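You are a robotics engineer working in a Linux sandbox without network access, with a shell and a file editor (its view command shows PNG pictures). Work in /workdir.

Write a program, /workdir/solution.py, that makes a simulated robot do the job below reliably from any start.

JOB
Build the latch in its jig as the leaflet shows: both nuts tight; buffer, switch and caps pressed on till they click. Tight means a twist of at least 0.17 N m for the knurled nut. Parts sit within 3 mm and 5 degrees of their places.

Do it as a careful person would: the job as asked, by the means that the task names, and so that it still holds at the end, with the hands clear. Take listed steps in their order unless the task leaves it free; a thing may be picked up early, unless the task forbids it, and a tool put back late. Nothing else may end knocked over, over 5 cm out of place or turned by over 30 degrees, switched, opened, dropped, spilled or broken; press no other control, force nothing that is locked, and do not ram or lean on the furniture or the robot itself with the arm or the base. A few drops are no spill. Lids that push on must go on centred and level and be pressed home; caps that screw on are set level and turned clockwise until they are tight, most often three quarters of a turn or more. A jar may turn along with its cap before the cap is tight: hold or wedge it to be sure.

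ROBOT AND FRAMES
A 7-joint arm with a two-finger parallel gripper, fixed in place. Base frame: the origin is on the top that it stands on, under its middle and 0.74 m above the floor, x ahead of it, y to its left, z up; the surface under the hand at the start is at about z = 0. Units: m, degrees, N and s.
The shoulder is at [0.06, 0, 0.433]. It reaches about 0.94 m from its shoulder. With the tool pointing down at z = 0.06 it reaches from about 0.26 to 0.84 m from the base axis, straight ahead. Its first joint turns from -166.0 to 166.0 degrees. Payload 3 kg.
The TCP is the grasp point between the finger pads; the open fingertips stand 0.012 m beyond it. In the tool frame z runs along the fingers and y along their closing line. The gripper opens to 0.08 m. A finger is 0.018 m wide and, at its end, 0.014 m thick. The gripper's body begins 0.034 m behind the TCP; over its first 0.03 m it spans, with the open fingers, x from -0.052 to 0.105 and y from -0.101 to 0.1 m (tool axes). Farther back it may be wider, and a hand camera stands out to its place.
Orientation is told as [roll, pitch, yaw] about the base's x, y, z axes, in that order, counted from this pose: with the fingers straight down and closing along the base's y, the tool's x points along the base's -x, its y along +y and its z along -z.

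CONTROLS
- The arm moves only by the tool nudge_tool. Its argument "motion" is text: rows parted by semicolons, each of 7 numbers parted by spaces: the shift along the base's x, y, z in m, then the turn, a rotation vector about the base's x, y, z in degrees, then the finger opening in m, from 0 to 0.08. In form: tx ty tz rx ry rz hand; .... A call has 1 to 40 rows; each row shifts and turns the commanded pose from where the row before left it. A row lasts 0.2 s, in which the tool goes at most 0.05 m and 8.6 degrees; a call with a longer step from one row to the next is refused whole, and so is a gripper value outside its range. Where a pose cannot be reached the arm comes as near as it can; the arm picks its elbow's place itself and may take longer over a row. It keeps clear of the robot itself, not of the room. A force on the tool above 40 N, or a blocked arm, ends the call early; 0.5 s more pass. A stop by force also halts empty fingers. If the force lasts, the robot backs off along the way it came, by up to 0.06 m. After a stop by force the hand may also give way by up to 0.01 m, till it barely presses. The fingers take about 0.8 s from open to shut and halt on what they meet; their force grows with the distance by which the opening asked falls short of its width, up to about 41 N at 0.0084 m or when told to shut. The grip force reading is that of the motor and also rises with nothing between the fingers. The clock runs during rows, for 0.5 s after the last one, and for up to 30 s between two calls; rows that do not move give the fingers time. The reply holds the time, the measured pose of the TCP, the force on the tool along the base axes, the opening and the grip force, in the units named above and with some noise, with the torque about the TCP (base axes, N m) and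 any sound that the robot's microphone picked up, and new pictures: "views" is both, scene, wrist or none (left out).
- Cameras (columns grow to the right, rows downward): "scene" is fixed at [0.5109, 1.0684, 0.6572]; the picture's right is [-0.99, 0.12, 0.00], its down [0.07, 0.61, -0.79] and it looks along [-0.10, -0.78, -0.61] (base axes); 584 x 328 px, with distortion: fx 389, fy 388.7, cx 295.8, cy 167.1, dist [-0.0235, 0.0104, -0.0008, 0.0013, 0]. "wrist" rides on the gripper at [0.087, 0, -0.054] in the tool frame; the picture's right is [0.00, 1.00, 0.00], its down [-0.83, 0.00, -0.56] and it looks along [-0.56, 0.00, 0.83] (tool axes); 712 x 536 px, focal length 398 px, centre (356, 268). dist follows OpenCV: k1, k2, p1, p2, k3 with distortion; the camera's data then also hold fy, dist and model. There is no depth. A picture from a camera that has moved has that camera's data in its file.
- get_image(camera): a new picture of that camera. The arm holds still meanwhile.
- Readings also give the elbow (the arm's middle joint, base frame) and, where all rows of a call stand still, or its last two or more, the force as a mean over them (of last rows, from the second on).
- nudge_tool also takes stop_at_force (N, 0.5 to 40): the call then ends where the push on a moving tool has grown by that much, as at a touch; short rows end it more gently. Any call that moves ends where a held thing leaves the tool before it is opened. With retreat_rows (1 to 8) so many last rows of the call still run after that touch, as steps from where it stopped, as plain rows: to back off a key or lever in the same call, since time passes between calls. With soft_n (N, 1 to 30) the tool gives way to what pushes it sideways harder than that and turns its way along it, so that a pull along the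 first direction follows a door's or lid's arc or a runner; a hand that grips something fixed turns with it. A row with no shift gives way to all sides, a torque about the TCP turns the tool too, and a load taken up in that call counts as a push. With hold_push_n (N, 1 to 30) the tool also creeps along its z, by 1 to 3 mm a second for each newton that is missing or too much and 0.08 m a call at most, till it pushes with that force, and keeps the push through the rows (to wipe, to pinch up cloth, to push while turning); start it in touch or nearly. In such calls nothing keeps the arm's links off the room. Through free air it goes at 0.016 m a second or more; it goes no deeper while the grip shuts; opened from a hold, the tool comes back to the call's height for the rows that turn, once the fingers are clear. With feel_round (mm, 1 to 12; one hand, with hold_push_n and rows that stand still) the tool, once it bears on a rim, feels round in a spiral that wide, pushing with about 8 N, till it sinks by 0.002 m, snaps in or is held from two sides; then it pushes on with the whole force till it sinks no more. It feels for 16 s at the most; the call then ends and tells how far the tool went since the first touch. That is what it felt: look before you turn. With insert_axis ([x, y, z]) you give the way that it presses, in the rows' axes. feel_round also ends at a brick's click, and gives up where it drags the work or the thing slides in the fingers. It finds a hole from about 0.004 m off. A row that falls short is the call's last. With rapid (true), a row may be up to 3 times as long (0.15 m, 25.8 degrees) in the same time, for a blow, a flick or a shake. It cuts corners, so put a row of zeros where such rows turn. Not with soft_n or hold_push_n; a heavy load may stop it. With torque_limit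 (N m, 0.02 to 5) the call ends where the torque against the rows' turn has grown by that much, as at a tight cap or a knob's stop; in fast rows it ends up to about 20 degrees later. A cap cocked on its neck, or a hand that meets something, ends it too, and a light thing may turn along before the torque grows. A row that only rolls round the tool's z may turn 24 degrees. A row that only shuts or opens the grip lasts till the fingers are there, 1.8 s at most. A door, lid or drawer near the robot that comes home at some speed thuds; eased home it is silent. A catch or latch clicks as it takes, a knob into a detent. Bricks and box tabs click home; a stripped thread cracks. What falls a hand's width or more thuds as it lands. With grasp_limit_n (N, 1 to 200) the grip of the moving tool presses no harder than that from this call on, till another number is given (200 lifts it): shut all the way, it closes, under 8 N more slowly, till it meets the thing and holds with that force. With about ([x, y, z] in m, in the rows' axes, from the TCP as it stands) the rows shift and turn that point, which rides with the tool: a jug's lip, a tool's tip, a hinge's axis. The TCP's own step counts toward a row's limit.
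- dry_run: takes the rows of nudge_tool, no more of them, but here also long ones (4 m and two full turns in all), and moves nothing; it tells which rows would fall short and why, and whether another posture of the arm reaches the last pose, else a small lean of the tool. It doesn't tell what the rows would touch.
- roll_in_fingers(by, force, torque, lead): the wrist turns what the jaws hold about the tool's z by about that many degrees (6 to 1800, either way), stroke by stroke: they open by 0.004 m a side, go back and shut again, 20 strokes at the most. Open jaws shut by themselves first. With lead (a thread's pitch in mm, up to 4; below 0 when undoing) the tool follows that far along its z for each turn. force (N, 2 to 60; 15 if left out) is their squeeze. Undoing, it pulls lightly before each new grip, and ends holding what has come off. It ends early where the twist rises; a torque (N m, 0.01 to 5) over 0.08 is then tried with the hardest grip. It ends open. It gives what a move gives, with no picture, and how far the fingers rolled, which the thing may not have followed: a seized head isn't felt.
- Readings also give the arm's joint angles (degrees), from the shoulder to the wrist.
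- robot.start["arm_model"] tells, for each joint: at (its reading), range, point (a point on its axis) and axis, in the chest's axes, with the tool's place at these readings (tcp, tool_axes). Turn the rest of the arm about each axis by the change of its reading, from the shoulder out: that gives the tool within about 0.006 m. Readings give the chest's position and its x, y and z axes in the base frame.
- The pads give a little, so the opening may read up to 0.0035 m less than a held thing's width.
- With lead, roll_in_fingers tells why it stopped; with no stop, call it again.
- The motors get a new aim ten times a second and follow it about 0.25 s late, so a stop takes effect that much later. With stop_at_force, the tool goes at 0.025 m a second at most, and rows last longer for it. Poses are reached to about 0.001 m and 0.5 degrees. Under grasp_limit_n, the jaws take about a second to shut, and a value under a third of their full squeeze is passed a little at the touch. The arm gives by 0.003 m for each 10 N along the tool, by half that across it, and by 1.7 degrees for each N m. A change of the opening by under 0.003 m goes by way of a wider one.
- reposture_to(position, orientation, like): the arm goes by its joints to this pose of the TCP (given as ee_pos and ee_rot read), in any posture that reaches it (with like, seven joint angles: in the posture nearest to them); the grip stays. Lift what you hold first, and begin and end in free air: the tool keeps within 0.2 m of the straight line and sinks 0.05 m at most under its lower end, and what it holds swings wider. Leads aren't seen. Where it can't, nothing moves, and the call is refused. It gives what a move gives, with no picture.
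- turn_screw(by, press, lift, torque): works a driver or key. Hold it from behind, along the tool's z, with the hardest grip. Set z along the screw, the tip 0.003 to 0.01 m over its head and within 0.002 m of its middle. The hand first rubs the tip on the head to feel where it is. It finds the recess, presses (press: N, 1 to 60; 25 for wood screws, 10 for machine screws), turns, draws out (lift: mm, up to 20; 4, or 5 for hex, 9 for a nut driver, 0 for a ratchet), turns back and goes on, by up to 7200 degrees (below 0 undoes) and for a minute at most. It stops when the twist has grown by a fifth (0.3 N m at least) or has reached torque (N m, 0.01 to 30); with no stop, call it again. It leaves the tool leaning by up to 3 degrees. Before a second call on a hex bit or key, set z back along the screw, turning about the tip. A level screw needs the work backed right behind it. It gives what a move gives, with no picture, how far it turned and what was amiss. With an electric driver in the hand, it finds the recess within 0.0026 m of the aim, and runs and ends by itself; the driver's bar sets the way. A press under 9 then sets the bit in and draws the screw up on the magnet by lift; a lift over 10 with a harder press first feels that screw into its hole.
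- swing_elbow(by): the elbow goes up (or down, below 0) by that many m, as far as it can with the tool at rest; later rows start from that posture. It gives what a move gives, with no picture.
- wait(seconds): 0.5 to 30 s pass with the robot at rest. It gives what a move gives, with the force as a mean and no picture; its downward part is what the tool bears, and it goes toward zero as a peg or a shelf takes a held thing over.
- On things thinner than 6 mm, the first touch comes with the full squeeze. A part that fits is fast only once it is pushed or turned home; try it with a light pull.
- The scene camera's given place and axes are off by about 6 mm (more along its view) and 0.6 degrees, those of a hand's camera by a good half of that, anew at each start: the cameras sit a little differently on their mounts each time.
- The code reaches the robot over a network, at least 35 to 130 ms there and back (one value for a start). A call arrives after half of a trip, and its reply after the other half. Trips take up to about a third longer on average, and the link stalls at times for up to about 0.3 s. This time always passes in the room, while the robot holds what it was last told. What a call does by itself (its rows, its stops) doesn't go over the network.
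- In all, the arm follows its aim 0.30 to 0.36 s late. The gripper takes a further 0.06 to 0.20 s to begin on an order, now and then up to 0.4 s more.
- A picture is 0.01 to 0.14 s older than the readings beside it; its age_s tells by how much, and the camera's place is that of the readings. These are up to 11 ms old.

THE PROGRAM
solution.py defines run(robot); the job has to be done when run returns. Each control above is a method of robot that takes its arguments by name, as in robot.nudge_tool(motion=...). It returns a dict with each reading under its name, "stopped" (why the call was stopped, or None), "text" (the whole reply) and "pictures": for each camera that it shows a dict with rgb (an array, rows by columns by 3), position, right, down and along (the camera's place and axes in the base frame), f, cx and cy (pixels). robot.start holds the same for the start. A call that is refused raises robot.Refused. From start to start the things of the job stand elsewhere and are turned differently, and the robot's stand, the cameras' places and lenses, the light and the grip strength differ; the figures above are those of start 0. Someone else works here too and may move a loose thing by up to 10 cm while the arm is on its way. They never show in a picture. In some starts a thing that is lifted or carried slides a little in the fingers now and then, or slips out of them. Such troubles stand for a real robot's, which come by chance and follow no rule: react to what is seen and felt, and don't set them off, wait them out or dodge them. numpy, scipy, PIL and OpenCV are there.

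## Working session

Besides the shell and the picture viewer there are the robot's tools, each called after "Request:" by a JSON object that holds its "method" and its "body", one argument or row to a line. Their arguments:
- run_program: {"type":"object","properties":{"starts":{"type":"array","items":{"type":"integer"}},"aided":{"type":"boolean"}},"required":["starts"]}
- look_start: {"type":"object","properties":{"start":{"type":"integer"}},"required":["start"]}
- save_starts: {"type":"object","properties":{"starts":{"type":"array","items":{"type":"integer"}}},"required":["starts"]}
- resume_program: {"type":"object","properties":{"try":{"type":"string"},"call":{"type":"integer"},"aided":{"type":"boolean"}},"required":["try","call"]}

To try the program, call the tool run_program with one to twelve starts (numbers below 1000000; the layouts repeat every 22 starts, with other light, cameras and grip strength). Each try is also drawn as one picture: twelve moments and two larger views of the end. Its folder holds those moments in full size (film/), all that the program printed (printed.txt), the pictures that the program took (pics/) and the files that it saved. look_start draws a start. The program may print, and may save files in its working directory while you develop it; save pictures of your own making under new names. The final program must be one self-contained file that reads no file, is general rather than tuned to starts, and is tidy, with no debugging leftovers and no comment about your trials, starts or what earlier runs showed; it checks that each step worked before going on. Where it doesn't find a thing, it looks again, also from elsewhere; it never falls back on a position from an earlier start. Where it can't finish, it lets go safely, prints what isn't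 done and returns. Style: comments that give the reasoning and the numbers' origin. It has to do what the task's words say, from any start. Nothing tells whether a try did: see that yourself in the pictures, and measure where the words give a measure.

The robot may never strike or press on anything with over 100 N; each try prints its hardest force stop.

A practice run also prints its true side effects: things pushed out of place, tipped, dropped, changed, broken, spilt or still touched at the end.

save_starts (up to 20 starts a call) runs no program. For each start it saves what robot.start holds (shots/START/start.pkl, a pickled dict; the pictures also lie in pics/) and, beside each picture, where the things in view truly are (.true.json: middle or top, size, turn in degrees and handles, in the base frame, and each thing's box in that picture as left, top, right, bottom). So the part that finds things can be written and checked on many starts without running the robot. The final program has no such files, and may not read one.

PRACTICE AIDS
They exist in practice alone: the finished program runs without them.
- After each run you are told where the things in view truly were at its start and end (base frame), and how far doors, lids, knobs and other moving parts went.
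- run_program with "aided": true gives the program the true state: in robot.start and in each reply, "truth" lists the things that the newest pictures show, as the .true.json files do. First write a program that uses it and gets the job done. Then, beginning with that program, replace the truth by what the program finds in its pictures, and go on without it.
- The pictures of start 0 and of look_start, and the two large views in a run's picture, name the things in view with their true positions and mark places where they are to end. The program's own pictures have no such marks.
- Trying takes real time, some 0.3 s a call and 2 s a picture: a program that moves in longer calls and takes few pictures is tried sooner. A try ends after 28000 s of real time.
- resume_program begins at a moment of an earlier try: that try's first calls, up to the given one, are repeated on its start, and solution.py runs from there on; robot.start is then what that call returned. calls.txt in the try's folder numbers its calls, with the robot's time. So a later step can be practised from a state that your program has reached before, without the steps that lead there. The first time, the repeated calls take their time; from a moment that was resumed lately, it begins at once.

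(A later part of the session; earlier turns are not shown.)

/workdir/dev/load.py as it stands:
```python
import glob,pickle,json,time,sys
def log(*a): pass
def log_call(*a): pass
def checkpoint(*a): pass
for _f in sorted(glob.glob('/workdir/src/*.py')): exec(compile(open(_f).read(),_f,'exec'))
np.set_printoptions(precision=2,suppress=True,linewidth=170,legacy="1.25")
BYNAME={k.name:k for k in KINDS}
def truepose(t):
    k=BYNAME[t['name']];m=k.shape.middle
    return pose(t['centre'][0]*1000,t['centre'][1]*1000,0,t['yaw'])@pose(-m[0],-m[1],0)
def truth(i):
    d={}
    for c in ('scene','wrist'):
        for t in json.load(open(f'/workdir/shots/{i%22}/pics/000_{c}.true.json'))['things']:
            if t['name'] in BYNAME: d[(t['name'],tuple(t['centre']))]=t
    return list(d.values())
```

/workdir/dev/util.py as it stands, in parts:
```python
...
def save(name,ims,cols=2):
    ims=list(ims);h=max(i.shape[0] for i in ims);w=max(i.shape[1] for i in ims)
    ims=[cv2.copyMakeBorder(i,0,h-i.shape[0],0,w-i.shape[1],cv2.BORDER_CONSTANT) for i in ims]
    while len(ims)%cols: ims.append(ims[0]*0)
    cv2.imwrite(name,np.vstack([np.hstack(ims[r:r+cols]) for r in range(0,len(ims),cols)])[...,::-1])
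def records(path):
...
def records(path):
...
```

```bash
cd /workdir && grep -n -B12 -A25 "MISSED" runs/048_start1015/log.txt | cut -c1-220; echo ======; grep -n -B8 -A40 "MISSED" runs/048_start69/log.txt | cut -c1-220 | head -90
```

```text
80-[121] over [486.38  74.76  43.29  95.22  -0.14  -0.05] early 0.0 room 3.0 [48.5, 35.8, 19.8, 132.8, -41.8, 17.2, -64.8]
81-[123] seat err [-0.41  1.42 33.61] [0.08 0.13 0.11] [-1.2, -0.8, 0.0] height 33.6
82-[123] checkpoint seat flanged bush
83-[124]   grip 11.8 [0. 0. 0.] moved [ 0.04 -0.01 -0.02] [0.23 0.   0.  ] 0.92
84-[125]    stopped: stopped in row 3: it sank and bears again, or is held from two sides; the commanded pose is now the measured one
85-[125] felt err (tool axes) [-0.88 -0.88  0.19] height -0.2
86-[128] placed flanged bush [-0.94 -0.69] 129.9 like 0.72 253.7
87-[128] checkpoint flanged bush
88-[130] approach forked claw False False [259.95  70.69  19.31   8.3   -6.64  45.52] 31.9 39.9 [61.1, 36.7, 10.8, 134.8, -13.5, 56.0, 6.0]
89-[130]   seen forked claw [ 0.62  0.01 -0.  ] [-0.   -0.   -0.23] 0.92
90-[132] approach forked claw True False [260.18  70.56  19.31   8.2   -6.56  45.53] 31.9 39.9 [62.2, 41.0, 8.1, 137.9, -15.3, 48.5, 6.7]
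91-[132]   seen forked claw [-0.21 -0.08 -0.  ] [ 0. -0. -0.] 0.91
92:[135] MISSED forked claw [ 0.62 -0.46 -1.11] 39.9
93-[142]   stray forked claw (array([174.55, 515.64,  29.4 ]), 0, 0.0)
94-[142]   stray forked claw (array([133.1 , 166.9 ,   5.19]), 1, 0.31)
95-[142]   stray forked claw (array([133.1 , 166.9 ,   5.19]), 1, 0.31)
96-[142]   stray forked claw (array([166.23, 374.35,  49.99]), 131, 0.37)
97-[142]   stray forked claw (array([166.23, 374.35,  49.99]), 131, 0.37)
98-[142] examined forked claw [147. 238.   4.] 3 None
99-[149]   stray forked claw (array([174.55, 515.64,  29.4 ]), 0, 0.0)
100-[149]   stray forked claw (array([132.67, 166.19,   4.22]), 1, 0.63)
101-[149] examined forked claw [133. 166.   4.] 3 (array([132.73, 166.27,   4.4 ]), 0, 0.63, True)
102-[149] TROUBLE the forked claw cannot be reached [155.2 250.7 133.4] 80.10000000000001 
103-[149] checkpoint trouble
104-[151] TROUBLE the forked claw cannot be reached [155.2 250.7 133.4] 80.10000000000001 
105-[151] checkpoint trouble
106-[153] TROUBLE the forked claw cannot be reached [155.2 250.7 133.4] 80.10000000000001 
107-[153] checkpoint trouble
108-[155] TROUBLE the forked claw cannot be reached [155.2 250.7 133.4] 80.10000000000001 
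109-[155] checkpoint trouble
110-[157] TROUBLE the forked claw cannot be reached [155.2 250.7 133.4] 80.10000000000001 
111-[157] checkpoint trouble
112-[159] TROUBLE the forked claw cannot be reached [155.2 250.7 133.4] 80.10000000000001 
113-[159] checkpoint trouble
114-[161] TROUBLE the forked claw cannot be reached [155.2 250.7 133.4] 80.10000000000001 
115-[161] checkpoint trouble
116-[163] TROUBLE the forked claw cannot be reached [155.2 250.7 133.4] 80.10000000000001 
117-[163] checkpoint trouble
======
82-[112]    stopped: stopped in row 3: it sank and bears again, or is held from two sides; the commanded pose is now the measured one
83-[112] felt err (tool axes) [0.15 0.13 0.83] height -0.8
84-[115] placed flanged bush [-0.18  0.16] 154.76 like 0.75 226.3
85-[115] checkpoint flanged bush
86-[117] approach forked claw False False [260.34  70.81  19.31   7.96  -6.37  45.56] 31.9 39.9 [65.8, 36.7, 6.7, 134.5, -10.1, 55.5, 3.3]
87-[117]   seen forked claw [ 0.83 -0.21 -0.  ] [ 0.   -0.   -0.19] 0.89
88-[119] approach forked claw True False [260.43  70.62  19.31   7.96  -6.37  45.56] 31.9 39.9 [65.7, 40.5, 5.5, 138.1, -12.0, 48.2, 4.4]
89-[119]   seen forked claw [-0.23  0.04  0.  ] [-0.  -0.   0.4] 0.93
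90:[122] MISSED forked claw [-0.34  0.08 -0.61] 40.0
91-[129]   stray forked claw (array([174.11, 515.63,  29.4 ]), 0, 0.0)
92-[129]   stray forked claw (array([141.45, 140.77,   4.55]), 0, 0.42)
93-[129]   stray forked claw (array([141.45, 140.77,   4.55]), 0, 0.42)
94-[129]   stray forked claw (array([141.45, 140.77,   4.55]), 0, 0.42)
95-[129]   stray forked claw (array([141.45, 140.77,   4.55]), 0, 0.42)
96-[129] examined forked claw [147. 239.   4.] 3 None
97-[135]   stray forked claw (array([174.11, 515.63,  29.4 ]), 0, 0.0)
98-[135]   stray forked claw (array([152.54, 154.99,  18.57]), 138, 0.46)
99-[135]   stray forked claw (array([159.08, 153.41,  21.83]), 140, 0.48)
100-[135]   stray forked claw (array([159.08, 153.41,  21.83]), 140, 0.48)
101-[135]   stray forked claw (array([159.08, 153.41,  21.83]), 140, 0.48)
102-[135] examined forked claw [141. 140.   4.] 2 None
103-[143]   stray forked claw (array([171.88, 516.21,  26.65]), 5, 0.32)
104-[143]   stray forked claw (array([209.9 , 466.92,  15.18]), 128, 0.49)
105-[143]   stray forked claw (array([209.9 , 466.92,  15.18]), 128, 0.49)
106-[143]   stray forked claw (array([209.9 , 466.92,  15.18]), 128, 0.49)
107-[143]   stray forked claw (array([209.9 , 466.92,  15.18]), 128, 0.49)
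108-[143] examined forked claw [282. 419.   8.] 3 None
109-[150]   stray forked claw (array([172.55, 514.86,  30.5 ]), 7, 0.0)
110-[150]   stray forked claw (array([392.31, 337.16,  25.2 ]), 82, 0.53)
111-[150]   stray forked claw (array([392.31, 337.16,  25.2 ]), 82, 0.53)
112-[150]   stray forked claw (array([392.31, 337.16,  25.2 ]), 82, 0.53)
113-[150]   stray forked claw (array([392.31, 337.16,  25.2 ]), 82, 0.53)
114-[150] examined forked claw [385. 349.   8.] 3 (array([392.31, 337.16,  25.2 ]), 82, 0.53, False)
115-[159]   stray forked claw (array([174.11, 515.63,  29.4 ]), 0, 0.0)
116-[159]   stray forked claw (array([-84.53, 381.92,  25.46]), 85, 0.26)
117-[159]   stray forked claw (array([-84.53, 381.92,  25.46]), 85, 0.26)
118-[159]   stray forked claw (array([-84.53, 381.92,  25.46]), 85, 0.26)
119-[159]   stray forked claw (array([-84.53, 381.92,  25.46]), 85, 0.26)
120-[159] examined forked claw [-97. 378.   8.] 3 None
121-[167]   stray forked claw (array([174.41, 515.89,  29.33]), 6, 0.33)
122-[167]   stray forked claw (array([224.07, 509.5 ,  17.33]), 62, 0.56)
123-[167]   stray forked claw (array([224.09, 502.87,  17.45]), 119, 0.56)
124-[167]   stray forked claw (array([224.09, 502.87,  17.45]), 119, 0.56)
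125-[167]   stray forked claw (array([224.09, 502.87,  17.45]), 119, 0.56)
126-[167] examined forked claw [278. 544.   8.] 3 (array([224.09, 502.87,  17.45]), 119, 0.56, False)
127-[173] examined forked claw [ 85. -11.   8.] 0 None
128-[184]   stray forked claw (array([174.52, 515.01,  28.96]), 6, 0.18)
129-[184]   stray forked claw (array([406.51, 506.75,  23.6 ]), 93, 0.49)
130-[184]   stray forked claw (array([409.74, 536.28,  30.91]), 87, 0.5)
```

```bash
cd /workdir && sed -n 128,140p runs/048_start1015/calls.txt | cut -c1-330; cat > /tmp/a.py <<'E'
exec(open('/workdir/dev/util.py').read())
for run,rng in (('048_start1015',range(128,137)),('048_start69',range(116,124))):
    R=records(run)
    for i in rng:
        n,kw,r=R[i]
        if isinstance(r,dict): print(i,n,{k:(v if k!='motion' else v[-60:]) for k,v in kw.items()},r.get('time'),r.get('force'),r.get('grip_width'),r.get('grasp_force'),r.get('stopped'),[p['file'] for p in (r.get('pictures') or {}).values()], [l for l in r['text'].split('\n') if 'heard' in l])
E
OMP_NUM_THREADS=1 python3 /tmp/a.py; cat src/g_arm.py
```

```text
128 254.5 s dry_run
129 258.4 s nudge_tool
130 259.4 s dry_run
131 261.0 s nudge_tool
132 263.4 s nudge_tool
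133 265.2 s nudge_tool
134 266.6 s nudge_tool
135 267.8 s nudge_tool
136 267.9 s dry_run
137 271.5 s nudge_tool
138 271.7 s dry_run
139 276.2 s nudge_tool
140 276.4 s dry_run
128 nudge_tool {'motion': '000000 0.000000 0.000000 0.000000 0.000000 0.000000 0.015800', 'views': 'wrist'} 253.7 [-0.6, -0.7, -0.1] 0.016 0.0 None ['runs/048_start1015/im0128w.jpg'] []
129 dry_run {'motion': '12 -0.022883 -0.022576 -0.002739 0.000533 -0.000000 0.015800'} None None None None None [] []
130 nudge_tool {'motion': '000000 0.000000 0.000000 0.000000 0.000000 0.000000 0.039900', 'views': 'wrist'} 258.4 [0.3, 1.0, -0.1] 0.04 0.1 None ['runs/048_start1015/im0130w.jpg'] []
131 dry_run {'motion': '82 -0.012493 -0.012300 0.000000 -0.000000 -0.000000 0.039900'} None None None None None [] []
132 nudge_tool {'motion': '000000 0.000000 0.000000 0.000000 0.000000 0.000000 0.039900', 'views': 'wrist'} 261.0 [0.5, -0.6, -1.2] 0.04 0.1 None ['runs/048_start1015/im0132w.jpg'] []
133 nudge_tool {'motion': '00 -0.002000 -0.001847 -0.000112 0.000022 -0.000000 0.039900', 'views': 'none', 'stop_at_force': 4.0} 263.4 [0.6, 0.6, -0.6] 0.04 0.1 None [] []
134 nudge_tool {'motion': '000000 0.000000 0.000000 0.000000 0.000000 0.000000 0.000000', 'views': 'wrist'} 265.2 [0.2, 0.7, 0.6] 0.0 27.4 None ['runs/048_start1015/im0134w.jpg'] []
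135 nudge_tool {'motion': '000000 0.000000 0.000000 0.000000 0.000000 0.000000 0.039900', 'views': 'none'} 266.6 [0.2, 0.0, 0.4] 0.0399 0.0 None [] []
136 nudge_tool {'motion': '01000 0.006000 0.006245 -0.000341 0.000068 0.001821 0.039900', 'views': 'none'} 267.8 [0.8, 0.6, 0.4] 0.0399 0.0 None [] []
116 dry_run {'motion': '788 -0.022868 -0.022576 -0.002515 0.000499 0.000000 0.016000'} None None None None None [] []
117 nudge_tool {'motion': '000000 0.000000 0.000000 0.000000 0.000000 0.000000 0.039900', 'views': 'wrist'} 231.6 [-0.7, -0.3, 0.5] 0.0401 0.0 None ['runs/048_start69/im0117w.jpg'] []
118 dry_run {'motion': '2521 -0.012485 -0.012300 0.000000 0.000000 0.000000 0.039900'} None None None None None [] []
119 nudge_tool {'motion': '000000 0.000000 0.000000 0.000000 0.000000 0.000000 0.039900', 'views': 'wrist'} 234.1 [0.9, -0.8, 0.3] 0.0401 0.1 None ['runs/048_start69/im0119w.jpg'] []
120 nudge_tool {'motion': '00 -0.002000 -0.001870 -0.000121 0.000024 -0.000000 0.039900', 'views': 'none', 'stop_at_force': 4.0} 236.5 [-0.2, -0.3, -0.4] 0.0401 0.0 None [] []
121 nudge_tool {'motion': '000000 0.000000 0.000000 0.000000 0.000000 0.000000 0.000000', 'views': 'wrist'} 238.2 [-0.1, 0.3, 0.6] 0.0 19.9 None ['runs/048_start69/im0121w.jpg'] []
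122 nudge_tool {'motion': '000000 0.000000 0.000000 0.000000 0.000000 0.000000 0.039900', 'views': 'none'} 239.6 [0.1, -0.8, -0.9] 0.04 0.1 None [] []
123 nudge_tool {'motion': '1000 0.006000 0.006295 -0.000551 0.000110 -0.199089 0.039900', 'views': 'none'} 240.7 [-0.7, -0.2, -1.0] 0.04 0.1 None [] []
# ---------------------------------------------------------------------------------------------
# The arm
# ---------------------------------------------------------------------------------------------

SHOULDER = np.array([60.0, 0.0, 433.0])


class Trouble(Exception):
    """A step did not go as planned."""


class Hopeless(Trouble):
    """It is no use trying the step again."""


# A picture that shows nothing of what is expected in it may also end a fit with a numerical error.
SETBACKS = (Trouble, ValueError, IndexError, cv2.error)


def stance_of(tool):
    """A tool pose as the arm has it: reach and bearing from the shoulder, height, spin of the last
    joint, and the tilt about the radial and the tangential axis. A straight line between two
    stances goes round the base and never winds the last joint past its stops."""
    x, y = tool[:2, 3] - SHOULDER[:2]
    bearing = math.degrees(math.atan2(y, x))
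    upright = pose(yaw=-bearing) @ tool @ DOWN
    spin = wrap(yaw_of(upright) - 45) + 45
    return np.array([math.hypot(x, y), bearing, tool[2, 3], spin, *turn_between(pose(yaw=spin), upright)[:2]])


def tool_at(stance):
    reach, bearing, height, spin, *tilt = stance
    x, y, _ = SHOULDER + reach * heading(bearing)
    return pose(x, y, height, bearing) @ screw(turn=(*tilt, 0)) @ pose(yaw=spin) @ DOWN


def within_reach(tool):
    """Whether the arm gets there with its elbow up. The wrist's centre lies 207 mm behind the TCP
    and 88 mm towards the base; the last joint turns from -209 to 119 degrees; and near the base
    the sixth joint's stop makes the fingers point inward."""
    reach, bearing, _, spin, _, inward = stance_of(tool)
    across = unit(np.cross(tool[:3, 2], heading(bearing + 90)))
    wrist = tool[:3, 3] - 207 * tool[:3, 2] - 88 * across
    return 235 < np.linalg.norm(wrist - SHOULDER) < 714 and -106 < spin < 196 and inward > (260 - reach) / 5


def line(start, end, step=36.0, turn=7.5):
    """Poses from start (left out) to end, at most a row's length apart."""
    a, b = stance_of(start), stance_of(end)
    d = np.abs(b - a)
    length = np.linalg.norm([d[0], math.radians(d[1]) * max(a[0], b[0]), d[2]])
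    angle = math.hypot(b[1] + b[3] - a[1] - a[3], math.hypot(d[4], d[5]) + math.radians(d[1]) * np.abs([a[4:], b[4:]]).max())
    n = max(1, math.ceil(max(length / step, angle / turn)))
    return [tool_at(a + (b - a) * (i + 1) / n) for i in range(n)]


def nearest_on(path, tool):
    """The pose on a path, between its rows too, that is nearest to this one."""
    def gap(other):
        return np.square((other - tool) * (100, 100, 100, 1)).sum()

    i = min(range(len(path)), key=lambda i: gap(path[i]))
    return min([path[i]] + [p for other in path[max(i - 1, 0):i + 2] for p in line(path[i], other, 0.5, 0.25)], key=gap)


class Arm:
    """Moves the robot in absolute poses. Rows add to the pose last commanded, not to the one
    reached, so that pose (aim) is kept track of here. The arm comes to rest on whole millimetres;
    aims are rounded likewise, since one halfway between would send it to either side."""

    def __init__(self, robot):
        self.robot, self.reply = robot, robot.start
        self.aim, self.opening = self.tool, WIDEST
        self.clicked = False        # set when the microphone hears something snap home
        self.popped = None          # where the hand was when it heard something come off its catch
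        # The camera's place on the hand as the robot gives it, and what has to be added to that.
        self.given_mount = inv(self.tool) @ camera_pose(robot.start["pictures"]["wrist"])
        self.mount_error = np.eye(4)

    @property
    def tool(self):
        T = np.eye(4)
        T[:3, :3] = Rotation.from_euler("xyz", self.reply["ee_rot"], degrees=True).as_matrix()
        return pose(*np.array(self.reply["ee_pos"]) * 1000 - ORIGIN) @ T @ DOWN

    @property
    def width(self):
        return self.reply["grip_width"] * 1000

    @property
    def twist(self):
        """The torque against a clockwise turn of the hand."""
        return self.reply["wrist_torque"][2]

    def motion(self, path):
        rows = []
        for before, after in zip([self.aim] + path, path):
            numbers = [*(after - before)[:3, 3] / 1000, *turn_between(before, after), self.opening / 1000]
            rows.append(" ".join(f"{n:.6f}" for n in numbers))
        return "; ".join(rows)

    def call(self, control, **arguments):
        """Returns why the robot stopped early, or None."""
        try:
            self.reply = getattr(self.robot, control)(**arguments)
        except self.robot.Refused as refusal:
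            raise Trouble(f"the robot refused a move: {refusal}") from refusal
        heard = " ".join(row for row in self.reply["text"].splitlines() if row.startswith("heard"))
        self.clicked |= "snap" in heard or "click" in heard
        if "pop" in heard:
            self.popped = self.tool[:3, 3]
        log_call(self, control, heard)
        return self.reply["stopped"]

    def follow(self, path, opening=None, look=False, **options):
        """Runs through these poses. Returns why the arm stopped early, or None."""
        self.opening = self.opening if opening is None else float(np.clip(opening, 0, WIDEST))
        # Two still rows let the arm, which lags by a third of a second, come to rest for the picture.
        path = [shifted(tool, *(np.rint(tool[:2, 3]) - tool[:2, 3])) for tool in path + [path[-1]] * (2 if look else 0)]
        for i in range(0, len(path), 40):
            part, views = path[i:i + 40], "wrist" if look and i + 40 >= len(path) else "none"
            stopped = self.call("nudge_tool", motion=self.motion(part), views=views, **options)
            if stopped:
                # The commanded pose now is the measured one, or lies on the rows' line next to it.
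                self.aim = self.tool if "measured" in stopped else nearest_on([self.aim] + part, self.tool)
                break
            self.aim = part[-1]
        self.aim = shifted(self.aim, *np.rint((self.tool - self.aim)[:3, 3]))
        if np.linalg.norm(turn_between(self.aim, self.tool)) > 1.5:
            log('   resync', turn_between(self.aim, self.tool))
            self.aim[:3, :3] = self.tool[:3, :3]
        if stopped and "left the tool" in stopped:
            raise Trouble("a part slipped out of the fingers")
        return stopped

    def set_fingers(self, opening, look=False):
        return self.follow([self.aim], opening, look)

    def roll(self, by, step=22.0, **options):
        """Turns the hand about its own axis, clockwise from above."""
        turns = np.linspace(0, by, math.ceil(abs(by) / step) + 1)[1:]
        return self.follow([self.aim @ pose(yaw=turn) for turn in turns] or [self.aim], **options)

    def rise(self, by, step=10.0, look=False):
        return self.follow(line(self.aim, shifted(self.aim, z=by), step), look=look)

    def lower(self, goal, step, force, back=(0, 0, 1)):
        """Lines up with a pose, in the direction `back` from it, and goes straight to it, unless it
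        meets this force first. The stop comes a third of a second late, so each millimetre of step
        adds about 5 N to the touch."""
        goal = shifted(goal, *(self.aim - self.tool)[:3, 3])
        over = shifted(goal, *np.multiply(back, (self.aim - goal)[:3, 3] @ back - 1))
        return self.follow(line(self.aim, over, step, 2) + line(over, goal, step), stop_at_force=force)

    def give_way(self):
        """Moves the aim until little pushes the hand sideways; a millimetre takes off 2 to 4 N."""
        for _ in range(8):
            push = np.array(self.reply["force"][:2])
            if np.abs(push).max() < 2.5:
                break
            self.follow([shifted(self.aim, *np.rint(push / 4))] * 3)
            log('   gave way', push, self.reply['force'])

    def raise_elbow(self):
        """Over many moves the elbow drifts to one side, where it would come near the room."""
        _, forward, aside, *_ = self.reply["joint angles"]
        if abs(aside) > 35 and forward > 15:
            self.call("swing_elbow", by=0.3)
            self.aim = shifted(self.aim, *np.rint((self.tool - self.aim)[:3, 3]))

    def reposture(self, tool, **options):
        """Goes to a pose by the joints, if the robot finds a way there. Returns whether it did."""
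        log('reposture', self.reply['joint angles'], stance_of(self.tool))
        try:
            self.call("reposture_to", position=((tool[:3, 3] + ORIGIN) / 1000).tolist(),
                      orientation=Rotation.from_matrix((tool @ DOWN)[:3, :3]).as_euler("xyz", degrees=True).tolist(), **options)
        except Trouble:
            return False
        self.aim = self.tool
        log('unwound', self.reply['joint angles'], stance_of(self.tool))
        return True

    def unwind(self, tool):
        """Goes to a pose in the posture in which the whole arm lies in one upright plane."""
        _, bearing, _, spin, *_ = stance_of(tool)
        return self.reposture(tool, like=[bearing, 0, 0, 130, 0, 50, -spin])

    def can_follow(self, path):
        path = path[::-math.ceil(len(path) / 40)][::-1]
        try:
            return "fall short" not in self.robot.dry_run(motion=self.motion(path))["text"]
        except self.robot.Refused:
            return False

    def view(self):
        picture = (self.reply.get("pictures") or {}).get("wrist")
        if picture is None:
            picture = self.robot.get_image(camera="wrist")["pictures"]["wrist"]
        given = camera_pose(picture)
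        return View(picture, given @ self.mount_error, given @ inv(self.given_mount), self.width)
```

```bash
cd /workdir && cat > /tmp/a.py <<'E'
exec(open('/workdir/dev/util.py').read())
ims=[cv2.imread(f)[...,::-1] for f in ('runs/048_start1015/im0132w.jpg','runs/048_start1015/im0134w.jpg','runs/048_start69/im0119w.jpg','runs/048_start69/im0121w.jpg')]
save('pics/u1.png',ims)
E
OMP_NUM_THREADS=1 python3 /tmp/a.py; grep -h "approach forked claw True False" runs/0[2-4]*/log.txt | awk '{print $(NF-8), $(NF-7)}' | sort | uniq -c; for d in runs/0*; do grep -H -A3 "approach forked claw True False" $d/log.txt 2>/dev/null| grep -E "approach forked claw True|shut|MISSED" | cut -c1-200; done
```

```text
      2 31.9 39.9
      2 32.3 40.3
      3 33.4 41.4
      3 33.6 41.6
      1 37.5 45.5
      1 44.6 52.6
      2 45.6 53.6
      2 46 54.0
      1 48.4 56.4
      1 57.2 65.2
     18 58.8 66.8
runs/019_start23/log.txt:[128] approach forked claw True False [292.91  58.29  14.    12.72   0.    -0.  ] (array([0.07, 0.04, 0.  ]), 0.88, 3.2) [78.8, 44.4, -26.4, 157.1, -45.9, -25.6, 31.4]
runs/019_start23/log.txt-[130] shut 34.5 34.6 26.3 [0.6, -0.1, -0.6] middle [-2.74 -1.69  9.78] moved [1.14 0.4  0.  ] -0.2 0.68
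runs/019_start25/log.txt:[202] approach forked claw True False [258.11  69.52  17.   -50.81  29.45  24.01] (array([ 0.23,  0.22, -0.  ]), 0.81, 3.3) [25.6, 40.6, 23.8, 151.6, 6.7, 24.3, 22.9]
runs/019_start25/log.txt-[204] shut 48.3 48.4 28.1 [-0.8, -0.4, -0.2] middle [-5.07 -2.29 12.82] moved [-0.08  0.24 -0.  ] 0.2 0.51
runs/019_start35/log.txt:[109] approach forked claw True False [599.72  12.03  14.    56.7   -0.     0.  ] (array([0.15, 0.25, 0.  ]), 0.82, 3.5) [26.9, 53.1, -13.0, 106.4, 27.4, 23.6, -75.2]
runs/019_start35/log.txt-[111] shut 58.7 58.8 30.6 [-0.3, 0.2, 0.3] middle [-0.38 -1.99 10.11] moved [-0.51  0.38  0.  ] -0.4 0.81
runs/019_start40/log.txt:[133] approach forked claw True False [307.18   8.14  14.    31.79  -0.     0.  ] (array([0.27, 0.2 , 0.  ]), 0.82, 3.5) [17.7, 40.2, -14.5, 158.0, -28.7, -19.6, -5.9]
runs/019_start40/log.txt-[135] shut 58.8 58.8 23.3 [0.1, -0.2, 0.5] middle [ 0.33  1.87 10.18] moved [ 0.33 -0.16  0.  ] -0.2 0.79
runs/019_start41/log.txt:[117] approach forked claw True False [187.66 -28.93  16.89  27.1  -13.67  26.71] (array([ 0.05, -0.18,  0.  ]), 0.85, 3.1) [-6.4, 35.8, -11.7, 163.2, -5.5, 10.6, -10.1]
runs/019_start41/log.txt-[119] shut 33.8 34.6 27.9 [-0.5, 0.0, 0.5] middle [-4.93  1.25 12.28] moved [-0.03 -0.45  0.  ] 0.7 0.65
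runs/020_start1/log.txt:[153] approach forked claw True False [311.25  58.55  14.     7.48   0.    -0.  ] 32.3 40.3 [40.8, 43.4, 25.3, 153.9, 51.1, -22.3, -54.9]
runs/020_start1/log.txt-[155] shut 32.1 32.3 25.8 [-0.1, 0.2, 0.3] middle [16.9  -0.93  8.66] moved [ 0.26 -0.39  0.  ] [ 0.   -0.   -0.46] 0.62
runs/020_start20/log.txt:[136] approach forked claw True False [552.56  53.13  15.61  90.85 -12.    -0.18] 46 54.0 [49.1, 47.6, 3.6, 114.8, -41.5, 22.6, -53.1]
runs/020_start20/log.txt-[138] shut 35.4 46 44.1 [-0.6, -0.2, 0.4] middle [-8.45 -0.56 10.77] moved [-1.71 -1.25  0.  ] [-0.  -0.   5.1] 0.06
runs/020_start24/log.txt:[127] approach forked claw True False [254.86  64.87  16.81 -47.5   33.92  31.08] 33.4 41.4 [36.0, 40.0, 11.9, 143.9, 22.1, 39.8, 8.1]
runs/020_start24/log.txt-[130] MISSED forked claw [ 0.32  1.17 -0.21] 41.099999999999994
runs/020_start25/log.txt:[125] approach forked claw True False [258.19  69.52  17.   -50.88  29.48  23.98] 48.4 56.4 [42.0, 37.4, 13.4, 148.7, 28.1, 29.2, 7.6]
runs/020_start25/log.txt-[127] shut 48.2 48.4 27.6 [-0.4, 0.0, 1.1] middle [-4.64 -2.39 13.21] moved [ 0.25 -0.15 -0.  ] [-0.  -0.   0.1] 0.51
runs/020_start35/log.txt:[114] approach forked claw True False [600.04  12.    14.    56.82  -0.     0.  ] 58.8 66.8 [9.2, 51.6, 2.4, 107.7, -4.9, 20.9, -53.6]
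runs/020_start35/log.txt-[116] shut 59.0 58.8 30.9 [0.4, 0.4, 0.6] middle [ 0.09 -2.14 10.14] moved [0.5  0.21 0.  ] [ 0.   -0.   -0.11] 0.79
runs/020_start40/log.txt:[131] approach forked claw True False [320.13   6.69  14.   156.19   0.    -0.  ] 33.4 41.4 [16.5, 40.4, -16.2, 155.3, -35.9, -17.7, -124.3]
runs/020_start40/log.txt-[133] shut 32.4 33.4 23.4 [0.0, -0.3, 0.5] middle [-19.83  -4.2    8.83] moved [-0.54  2.2   0.  ] [0.   0.   1.44] 0.72
runs/020_start41/log.txt:[125] approach forked claw True False [193.61 -28.06  16.89   9.35  -4.87  29.6 ] 37.5 45.5 [-9.5, 34.8, -8.1, 160.0, 19.9, 16.4, -19.6]
runs/020_start41/log.txt-[127] shut 36.3 37.5 28.0 [-0.8, -0.3, -0.2] middle [ 1.73 -1.14 16.06] moved [-1.32 -0.83  0.  ] [-0.   -0.   -3.18] 0.66
runs/020_start43/log.txt:[140] approach forked claw True False [555.52  38.66  14.   164.67   0.    -0.  ] 45.6 53.6 [16.4, 50.7, 17.9, 114.6, -41.5, 21.1, -136.2]
runs/020_start7/log.txt:[155] approach forked claw True False [541.89  10.32  14.   -50.46  -0.    -0.  ] 58.8 66.8 [15.8, 46.6, -3.9, 120.0, 11.6, 14.0, 42.0]
runs/020_start7/log.txt-[157] shut 58.8 58.8 25.9 [0.6, 0.1, 0.5] middle [-0.06  1.88  9.19] moved [-0.72 -0.85  0.  ] [ 0.    0.   -0.14] 0.83
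runs/021_start25/log.txt:[117] approach forked claw True False [252.49  69.38  17.   -68.67  35.4   13.82] 57.2 65.2 [24.6, 39.9, 23.8, 153.2, 35.6, 20.3, 9.9]
runs/021_start25/log.txt-[119] shut 48.1 57.2 28.0 [-0.5, -0.4, -0.3] middle [-6.51  2.14 11.33] moved [-0.19 -2.82  0.  ] [ 0.  -0.  -3.1] 0.07
runs/021_start35/log.txt:[114] approach forked claw True False [599.88  12.04  14.    56.73   0.    -0.  ] 58.8 66.8 [8.8, 51.5, 2.7, 107.6, -6.2, 21.0, -52.7]
runs/021_start35/log.txt-[116] shut 58.6 58.8 30.1 [0.5, 0.3, 0.2] middle [ 0.39 -1.96 10.5 ] moved [ 1.39 -0.32  0.  ] [ 0.   -0.   -0.16] 0.75
runs/021_start38/log.txt:[119] approach forked claw True False [479.04 -49.62  14.    66.91   0.    -0.  ] 58.8 66.8 [-52.8, 42.6, 1.5, 132.1, -8.4, 5.5, -60.4]
runs/021_start38/log.txt-[121] shut 59.1 58.8 25.8 [0.0, -0.9, 1.0] middle [-0.65 -2.15 10.67] moved [0.6  0.13 0.  ] [-0.   -0.    0.05] 0.65
runs/021_start40/log.txt:[113] approach forked claw True False [307.3    8.14  14.    31.65  -0.     0.  ] 58.8 66.8 [-1.8, 40.9, 14.7, 157.9, 28.5, -20.4, -57.1]
runs/021_start40/log.txt-[115] shut 58.6 58.8 24.2 [0.9, -0.2, -0.7] middle [ 0.35  1.71 10.86] moved [ 0.18 -0.44 -0.  ] [-0.   -0.   -0.01] 0.77
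runs/021_start41/log.txt:[113] approach forked claw True False [189.28 -29.34  16.5  154.9    9.33  19.92] 46 54.0 [-55.6, 37.3, 4.0, 163.1, -45.3, 2.2, -132.1]
runs/021_start41/log.txt-[115] shut 46.0 46 28.0 [-0.2, -0.3, -1.1] middle [-1.23 -1.06 12.94] moved [-1.35  0.84  0.  ] [-0.    0.    0.19] 0.58
runs/021_start43/log.txt:[171] approach forked claw True False [566.53  37.98  14.    18.42  -0.     0.  ] 58.8 66.8 [42.3, 48.5, -3.4, 115.0, 8.3, 16.8, -24.1]
runs/021_start43/log.txt-[173] shut 58.8 58.8 28.3 [0.1, 0.3, 0.2] middle [-0.98  2.28  9.28] moved [0.42 0.18 0.  ] [-0.   0.  -0.4] 0.5
runs/021_start43/log.txt:[186] approach forked claw True False [552.46  39.06  14.   162.81   0.    -0.  ] 45.6 53.6 [19.1, 49.5, 15.2, 116.1, -37.8, 19.0, -136.4]
runs/021_start43/log.txt-[189] MISSED forked claw [-0.97  1.84 -0.9 ] 53.699999999999996
runs/029_start45/log.txt:[134] approach forked claw True False [311.43  58.63  14.     7.48   0.    -0.  ] 32.3 40.3 [61.8, 38.9, -5.1, 158.8, -10.0, -17.9, 1.5]
runs/029_start45/log.txt-[136] shut 31.9 32.3 37.8 [-0.1, 0.1, -0.2] middle [16.57 -0.96  9.24] moved [-0.26 -0.34  0.  ] [ 0.   -0.    0.31] 0.61
runs/030_start50/log.txt:[115] approach forked claw True False [251.17  16.5   15.61  45.72  -8.59   8.38] 58.8 66.8 [37.7, 37.9, -12.6, 163.5, -3.9, -11.0, -31.5]
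runs/030_start50/log.txt-[117] shut 59.0 58.8 32.8 [-0.2, -0.3, -0.1] middle [-5.23  2.31 10.9 ] moved [-1.39  0.65  0.  ] [-0.   -0.   -0.02] 0.57
runs/031_start46/log.txt:[171] approach forked claw True False [256.07  64.55  16.81 -47.38  33.85  31.15] 33.4 41.4 [48.3, 39.3, 2.7, 142.9, 33.1, 43.2, 0.2]
runs/031_start46/log.txt-[174] MISSED forked claw [ 1.22 -0.33 -0.71] 41.099999999999994
runs/031_start56/log.txt:[126] approach forked claw True False [410.63  51.64  14.    30.65  -0.     0.  ] 58.8 66.8 [47.0, 40.0, -2.3, 141.9, -34.7, -2.4, -2.3]
runs/031_start56/log.txt-[128] shut 59.0 58.8 20.3 [-0.5, 0.6, 0.6] middle [-0.71  2.29 10.31] moved [0.25 0.35 0.  ] [-0.   -0.   -0.42] 0.59
runs/031_start57/log.txt:[128] approach forked claw True False [515.04  12.78  14.    56.37  -0.     0.  ] 58.8 66.8 [7.6, 44.8, 3.1, 125.3, -12.9, 10.1, -46.4]
runs/031_start57/log.txt-[130] shut 58.7 58.8 22.7 [0.3, 0.2, 0.0] middle [ 0.57 -2.1   9.37] moved [0.29 0.15 0.  ] [-0.  -0.  -0.2] 0.75
runs/031_start60/log.txt:[121] approach forked claw True False [479.47 -49.55  14.    66.82   0.    -0.  ] 58.8 66.8 [-50.5, 42.5, 0.3, 132.0, -3.6, 5.7, -63.9]
runs/031_start60/log.txt-[123] shut 58.7 58.8 36.8 [-0.2, -1.0, 0.3] middle [ 0.11 -2.25  9.66] moved [-0.93  1.2   0.  ] [-0.   -0.   -0.17] 0.78
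runs/031_start62/log.txt:[159] approach forked claw True False [307.15   8.27  14.    31.59  -0.    -0.  ] 58.8 66.8 [16.6, 40.6, -12.2, 158.5, -23.0, -20.2, -10.9]
runs/031_start62/log.txt-[161] shut 58.7 58.8 25.8 [0.0, 0.1, 1.2] middle [-0.59  2.13 10.79] moved [-0.58  0.66  0.  ] [ 0.   -0.   -0.04] 0.64
runs/032_start46/log.txt:[4] approach forked claw True False [249.96  68.01  18.98   6.27  -5.68  51.69] 58.8 66.8 [77.2, 42.8, -5.4, 134.9, 1.7, 54.3, -4.7]
runs/032_start46/log.txt-[6] shut 58.7 58.8 26.3 [-0.6, 0.7, -0.2] middle [-8.56  1.84 10.99] moved [ 1.24 -0.04 -0.  ] [-0.    0.   -0.13] 0.78
runs/032_start46/log.txt:[22] approach forked claw True False [285.79  65.42  15.61 112.75  11.07   4.64] 58.8 66.8 [44.7, 39.4, 1.7, 157.5, -41.0, -11.9, -92.6]
runs/032_start46/log.txt-[24] shut 58.7 58.8 25.9 [0.2, 0.9, 0.7] middle [ 2.66 -2.39 11.51] moved [0.27 0.27 0.  ] [ 0.   -0.   -0.02] 0.56
runs/034_start64/log.txt:[125] approach forked claw True False [557.14  53.15  15.61 151.    -5.82 -10.5 ] 33.6 41.6 [46.2, 48.2, 1.2, 117.5, -59.2, 6.4, -98.6]
runs/034_start64/log.txt-[127] shut 33.5 33.6 34.4 [-0.4, -0.7, 1.5] middle [-10.24  -2.07  10.11] moved [-0.58 -0.96  0.  ] [-0.    0.    2.51] 0.73
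runs/034_start65/log.txt:[148] approach forked claw True False [566.91  37.97  14.    18.39  -0.    -0.  ] 58.8 66.8 [32.9, 48.4, 4.0, 115.1, -10.3, 16.7, -11.2]
runs/034_start65/log.txt-[150] shut 58.4 58.8 26.2 [0.3, 0.3, 1.1] middle [-0.67  2.16 10.04] moved [ 0.62 -0.18  0.  ] [-0.    0.   -0.72] 0.53
runs/034_start67/log.txt:[132] approach forked claw True False [288.33  57.96  15.61  20.23  -4.15  11.26] 33.6 41.6 [68.6, 35.7, -4.1, 157.4, 11.2, -1.3, -24.5]
runs/034_start67/log.txt-[134] shut 33.3 33.6 29.8 [-0.6, -0.5, -0.5] middle [-9.99 -2.47 10.37] moved [1.24 0.3  0.  ] [ 0.   -0.    0.85] 0.63
runs/034_start67/log.txt:[149] approach forked claw True False [301.96  57.61  14.   147.04  -0.    -0.  ] 44.6 52.6 [74.1, 42.4, -23.3, 156.4, -44.8, -22.4, -105.7]
runs/034_start67/log.txt-[151] shut 44.0 44.6 29.5 [-0.6, -0.7, -0.5] middle [-6.8   0.36  7.44] moved [-2.13  0.    0.  ] [-0.    0.   -4.96] 0.64
runs/034_start68/log.txt:[136] approach forked claw True False [250.65  67.99  18.98   6.32  -5.73  51.68] 58.8 66.8 [81.3, 43.6, -8.6, 134.3, 5.1, 54.8, -7.1]
runs/034_start68/log.txt-[138] shut 58.5 58.8 31.1 [-0.6, -1.0, 0.2] middle [-9.95  2.24 11.43] moved [0.35 0.26 0.  ] [-0.    0.   -0.06] 0.8
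runs/048_start1015/log.txt:[132] approach forked claw True False [260.18  70.56  19.31   8.2   -6.56  45.53] 31.9 39.9 [62.2, 41.0, 8.1, 137.9, -15.3, 48.5, 6.7]
runs/048_start1015/log.txt-[135] MISSED forked claw [ 0.62 -0.46 -1.11] 39.9
runs/048_start63/log.txt:[125] approach forked claw True False [191.31 -28.14  17.    33.3  -20.86  31.76] 33.6 41.6 [0.8, 37.2, -13.4, 156.7, -7.1, 23.2, -10.2]
runs/048_start63/log.txt-[127] shut 33.1 33.6 36.8 [-0.6, 0.9, 0.4] middle [-2.42  2.2  15.9 ] moved [-3.63  1.69  0.  ] [-0.  -0.   0.5] 0.72
runs/048_start69/log.txt:[119] approach forked claw True False [260.43  70.62  19.31   7.96  -6.37  45.56] 31.9 39.9 [65.7, 40.5, 5.5, 138.1, -12.0, 48.2, 4.4]
runs/048_start69/log.txt-[122] MISSED forked claw [-0.34  0.08 -0.61] 40.0
runs/048_start69/log.txt:[221] approach forked claw True False [162.37  58.41  18.98 -56.98  43.6   28.34] 58.8 66.8 [41.7, 40.8, -3.1, 152.0, 47.0, 44.0, -13.6]
runs/048_start69/log.txt-[223] shut 58.5 58.8 25.1 [-0.7, -0.2, 0.1] middle [-8.81  2.23 13.43] moved [ 0.04 -0.07  0.  ] [0.   0.   1.34] 0.06
runs/048_start72/log.txt:[136] approach forked claw True False [251.31  16.49  15.61  45.78  -8.6    8.37] 58.8 66.8 [38.3, 37.8, -15.5, 163.5, -13.1, -11.0, -24.4]
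runs/048_start72/log.txt-[138] shut 58.5 58.8 36.9 [0.1, -0.3, -0.4] middle [-4.84  2.24 11.19] moved [-1.1   1.14  0.  ] [-0.  -0.  -0.9] 0.35
runs/048_start73/log.txt:[151] approach forked claw True False [541.84  10.28  14.   -50.4   -0.    -0.  ] 58.8 66.8 [27.1, 48.3, -12.3, 118.5, 34.8, 16.6, 25.5]
runs/048_start73/log.txt-[153] shut 58.6 58.8 25.3 [0.2, -0.3, 1.2] middle [-0.53  1.73  9.99] moved [-0.41 -0.39  0.  ] [-0.  -0.  -0.2] 0.79
```

View /workdir/pics/u1.png

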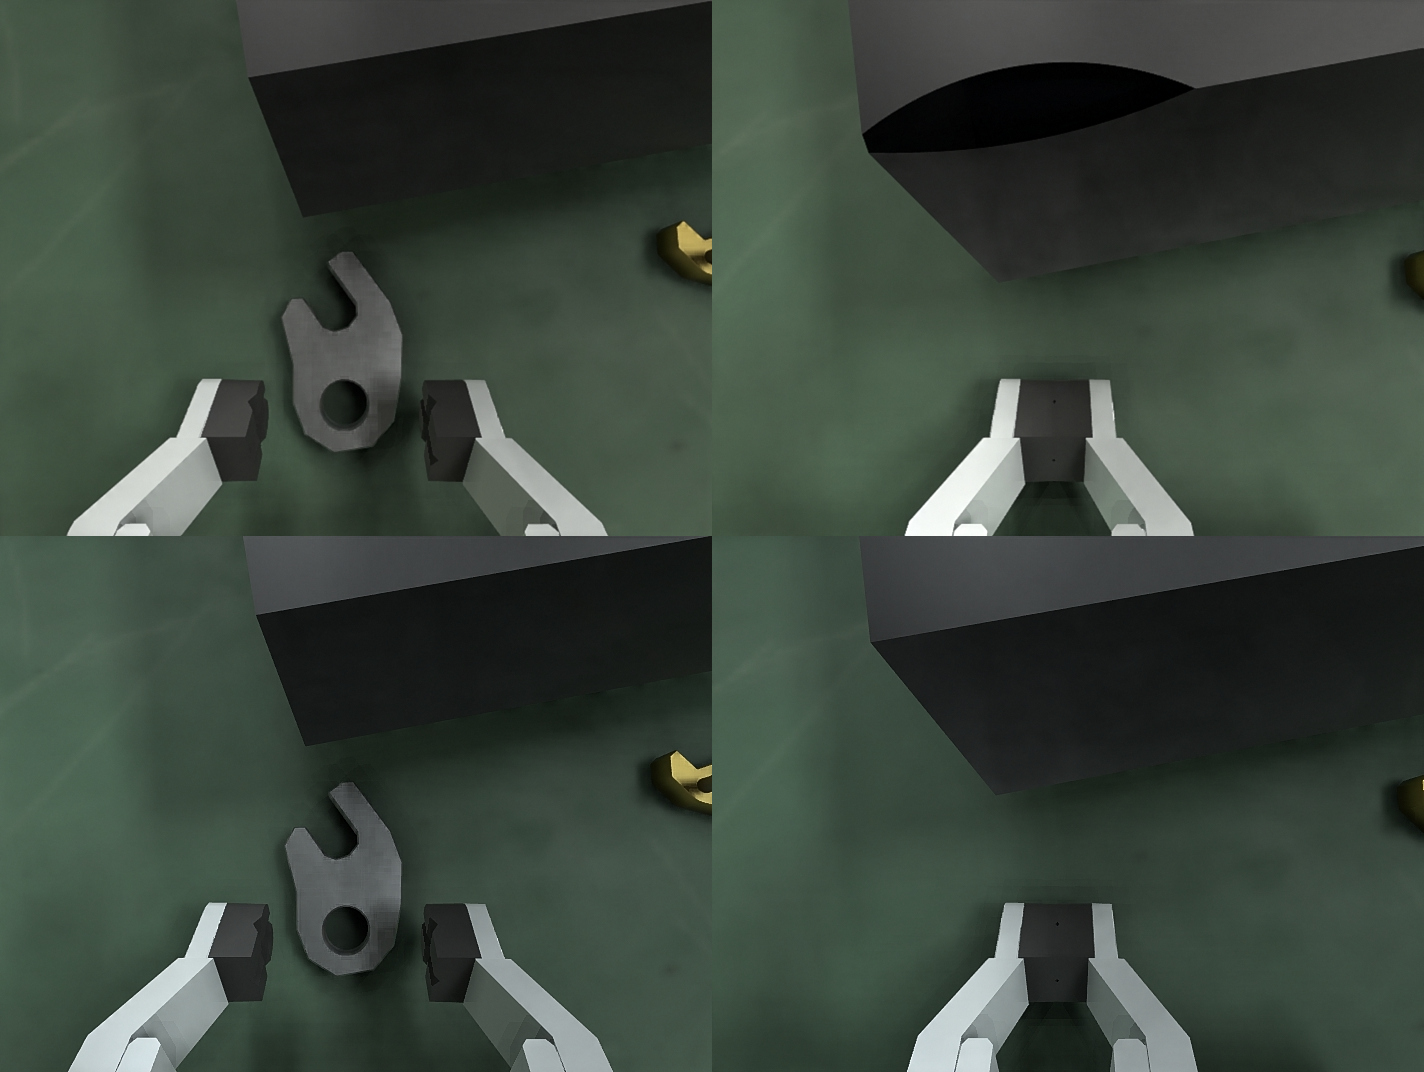

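```bash
cd /workdir && cat dev/mk_state.py; head -3 runs/048_start1015/calls.txt; cp solution.py dev/solution_048.py; cat > solution.py <<'E'
import cv2
def run(robot):
    r=robot.start
    print(r['time'],r['ee_pos'],r['grip_width'])
    for i,f in enumerate((3,6,10,15,20,30,200)):
        r=robot.nudge_tool(motion="0 0 0 0 0 0 0;0 0 0 0 0 0 0;0 0 0 0 0 0 0",grasp_limit_n=f,views='wrist')
        print(f,r['time'],r['grip_width'],r['grasp_force'],r['force'],r['stopped'])
        cv2.imwrite(f'g{i}.jpg',r['pictures']['wrist']['rgb'][...,::-1])
E
```

```text
import pickle,sys,base64,zlib
run,call=sys.argv[1],int(sys.argv[2])
S=[]
with open(f'runs/{run}/states.pkl','rb') as f:
    while True:
        try: S.append(pickle.load(f))
        except EOFError: break
print([(n,t) for n,t,_ in S])
d=[s for n,t,s in S if n==call][-1]
open('dev/state.py','w').write(f'STATE=pickle.loads(zlib.decompress(base64.b64decode({base64.b64encode(zlib.compress(pickle.dumps(d)))!r})))\n')
1 1.1 s nudge_tool
2 1.2 s dry_run
3 8.4 s reposture_to
```

Request:
{"method": "resume_program", "body": {
  "try": "048_start1015",
  "call": 132
}}

```text
start 1015: the program ran to its end; ended at 273 s after 7 calls; force stops 0; side effects: latch claw is still touched; picture: runs/049_start1015/film.png
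truly, at the start (base frame, m): back plate middle [0.133, 0.764, 0.019], turned -87.0 degrees; forked claw middle [0.147, 0.239, 0.005], turned -65.0 degrees; pawl middle [0.014, 0.233, 0.014], turned 120.0 degrees; flanged bush middle [0.01, 0.662, 0.01], turned -176.0 degrees; coil spring middle [0.335, 0.354, 0.004], turned -68.0 degrees; spacer sleeve middle [0.103, 0.623, 0.01], turned 18.0 degrees; flanged bush middle [0.228, 0.644, 0.01], turned 56.0 degrees; coil spring middle [0.049, 0.548, 0.004], turned 116.0 degrees; spacer sleeve middle [0.349, 0.569, 0.01], turned -11.0 degrees; cover plate middle [0.287, 0.474, 0.01], turned 91.0 degrees; release lever middle [0.097, 0.374, 0.011], turned 152.0 degrees; rubber buffer middle [0.046, 0.497, 0.008], turned -35.0 degrees; sensor switch middle [0.053, 0.633, 0.008], turned 178.0 degrees; knurled nut middle [-0.085, 0.379, 0.008], turned 147.0 degrees; push cap middle [-0.031, 0.527, 0.007], turned -102.0 degrees; knurled nut middle [0.422, 0.119, 0.008], turned 55.0 degrees
truly, at the end (base frame, m): back plate middle [0.18, 0.5, 0.039], turned -90.0 degrees; forked claw middle [0.143, 0.209, 0.005], turned -53.0 degrees; pawl middle [0.014, 0.233, 0.014], turned 120.0 degrees; flanged bush middle [0.182, 0.528, 0.033], turned 130.0 degrees; coil spring middle [0.335, 0.354, 0.004], turned -68.0 degrees; spacer sleeve middle [0.103, 0.623, 0.01], turned 18.0 degrees; flanged bush middle [0.186, 0.47, 0.033], turned 96.0 degrees; coil spring middle [0.049, 0.548, 0.004], turned 116.0 degrees; spacer sleeve middle [0.349, 0.569, 0.01], turned -11.0 degrees; cover plate middle [0.287, 0.474, 0.01], turned 91.0 degrees; release lever middle [0.097, 0.374, 0.011], turned 152.0 degrees; rubber buffer middle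 [0.197, 0.504, 0.031], turned 126.0 degrees; sensor switch middle [0.163, 0.556, 0.031], turned 90.0 degrees; knurled nut middle [-0.085, 0.379, 0.008], turned 147.0 degrees; push cap middle [-0.031, 0.527, 0.007], turned -102.0 degrees; push cap middle [0.144, 0.643, 0.007], turned 177.0 degrees
262.1 [0.146, 0.2446, 0.0174] 0.0401
3 264.2 0.0318 2.8 [0.5, 0.2, 0.5] None
6 265.5 0.023 0.1 [-0.7, 1.3, 1.5] stopped in row 3: the held thing left the tool; the commanded pose is now the measured one
10 266.9 0.0 1.8 [0.7, 0.2, 0.3] None
15 268.3 0.0 1.7 [-0.1, 0.7, 0.2] None
20 269.6 0.0 2.2 [-0.2, 1.0, 1.2] None
30 271.0 0.0 2.2 [0.1, 0.8, 0.5] None
200 272.4 0.0 1.7 [0.6, 0.7, -0.3] None
```

```bash
cd /workdir && cat > /tmp/a.py <<'E'
exec(open('/workdir/dev/util.py').read())
a=cv2.imread('runs/048_start69/im0119w.jpg')[...,::-1]
b=cv2.imread('start0/pics/000_wrist.png')[...,::-1]
c=cv2.imread('runs/049_start1015/g0.jpg')[...,::-1]
def z(i,x0,y0,x1,y1,k):
    i=(255*(i[y0:y1,x0:x1]/255.)**0.55).astype(np.uint8)
    return cv2.resize(i,None,fx=k,fy=k,interpolation=cv2.INTER_CUBIC)
save('pics/u2.png',[z(b,60,350,200,490,5),z(b,510,350,650,490,5),z(a,180,350,320,490,5),z(c,220,280,500,500,2.5)])
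E
OMP_NUM_THREADS=1 python3 /tmp/a.py
```

```text
(no output)
```

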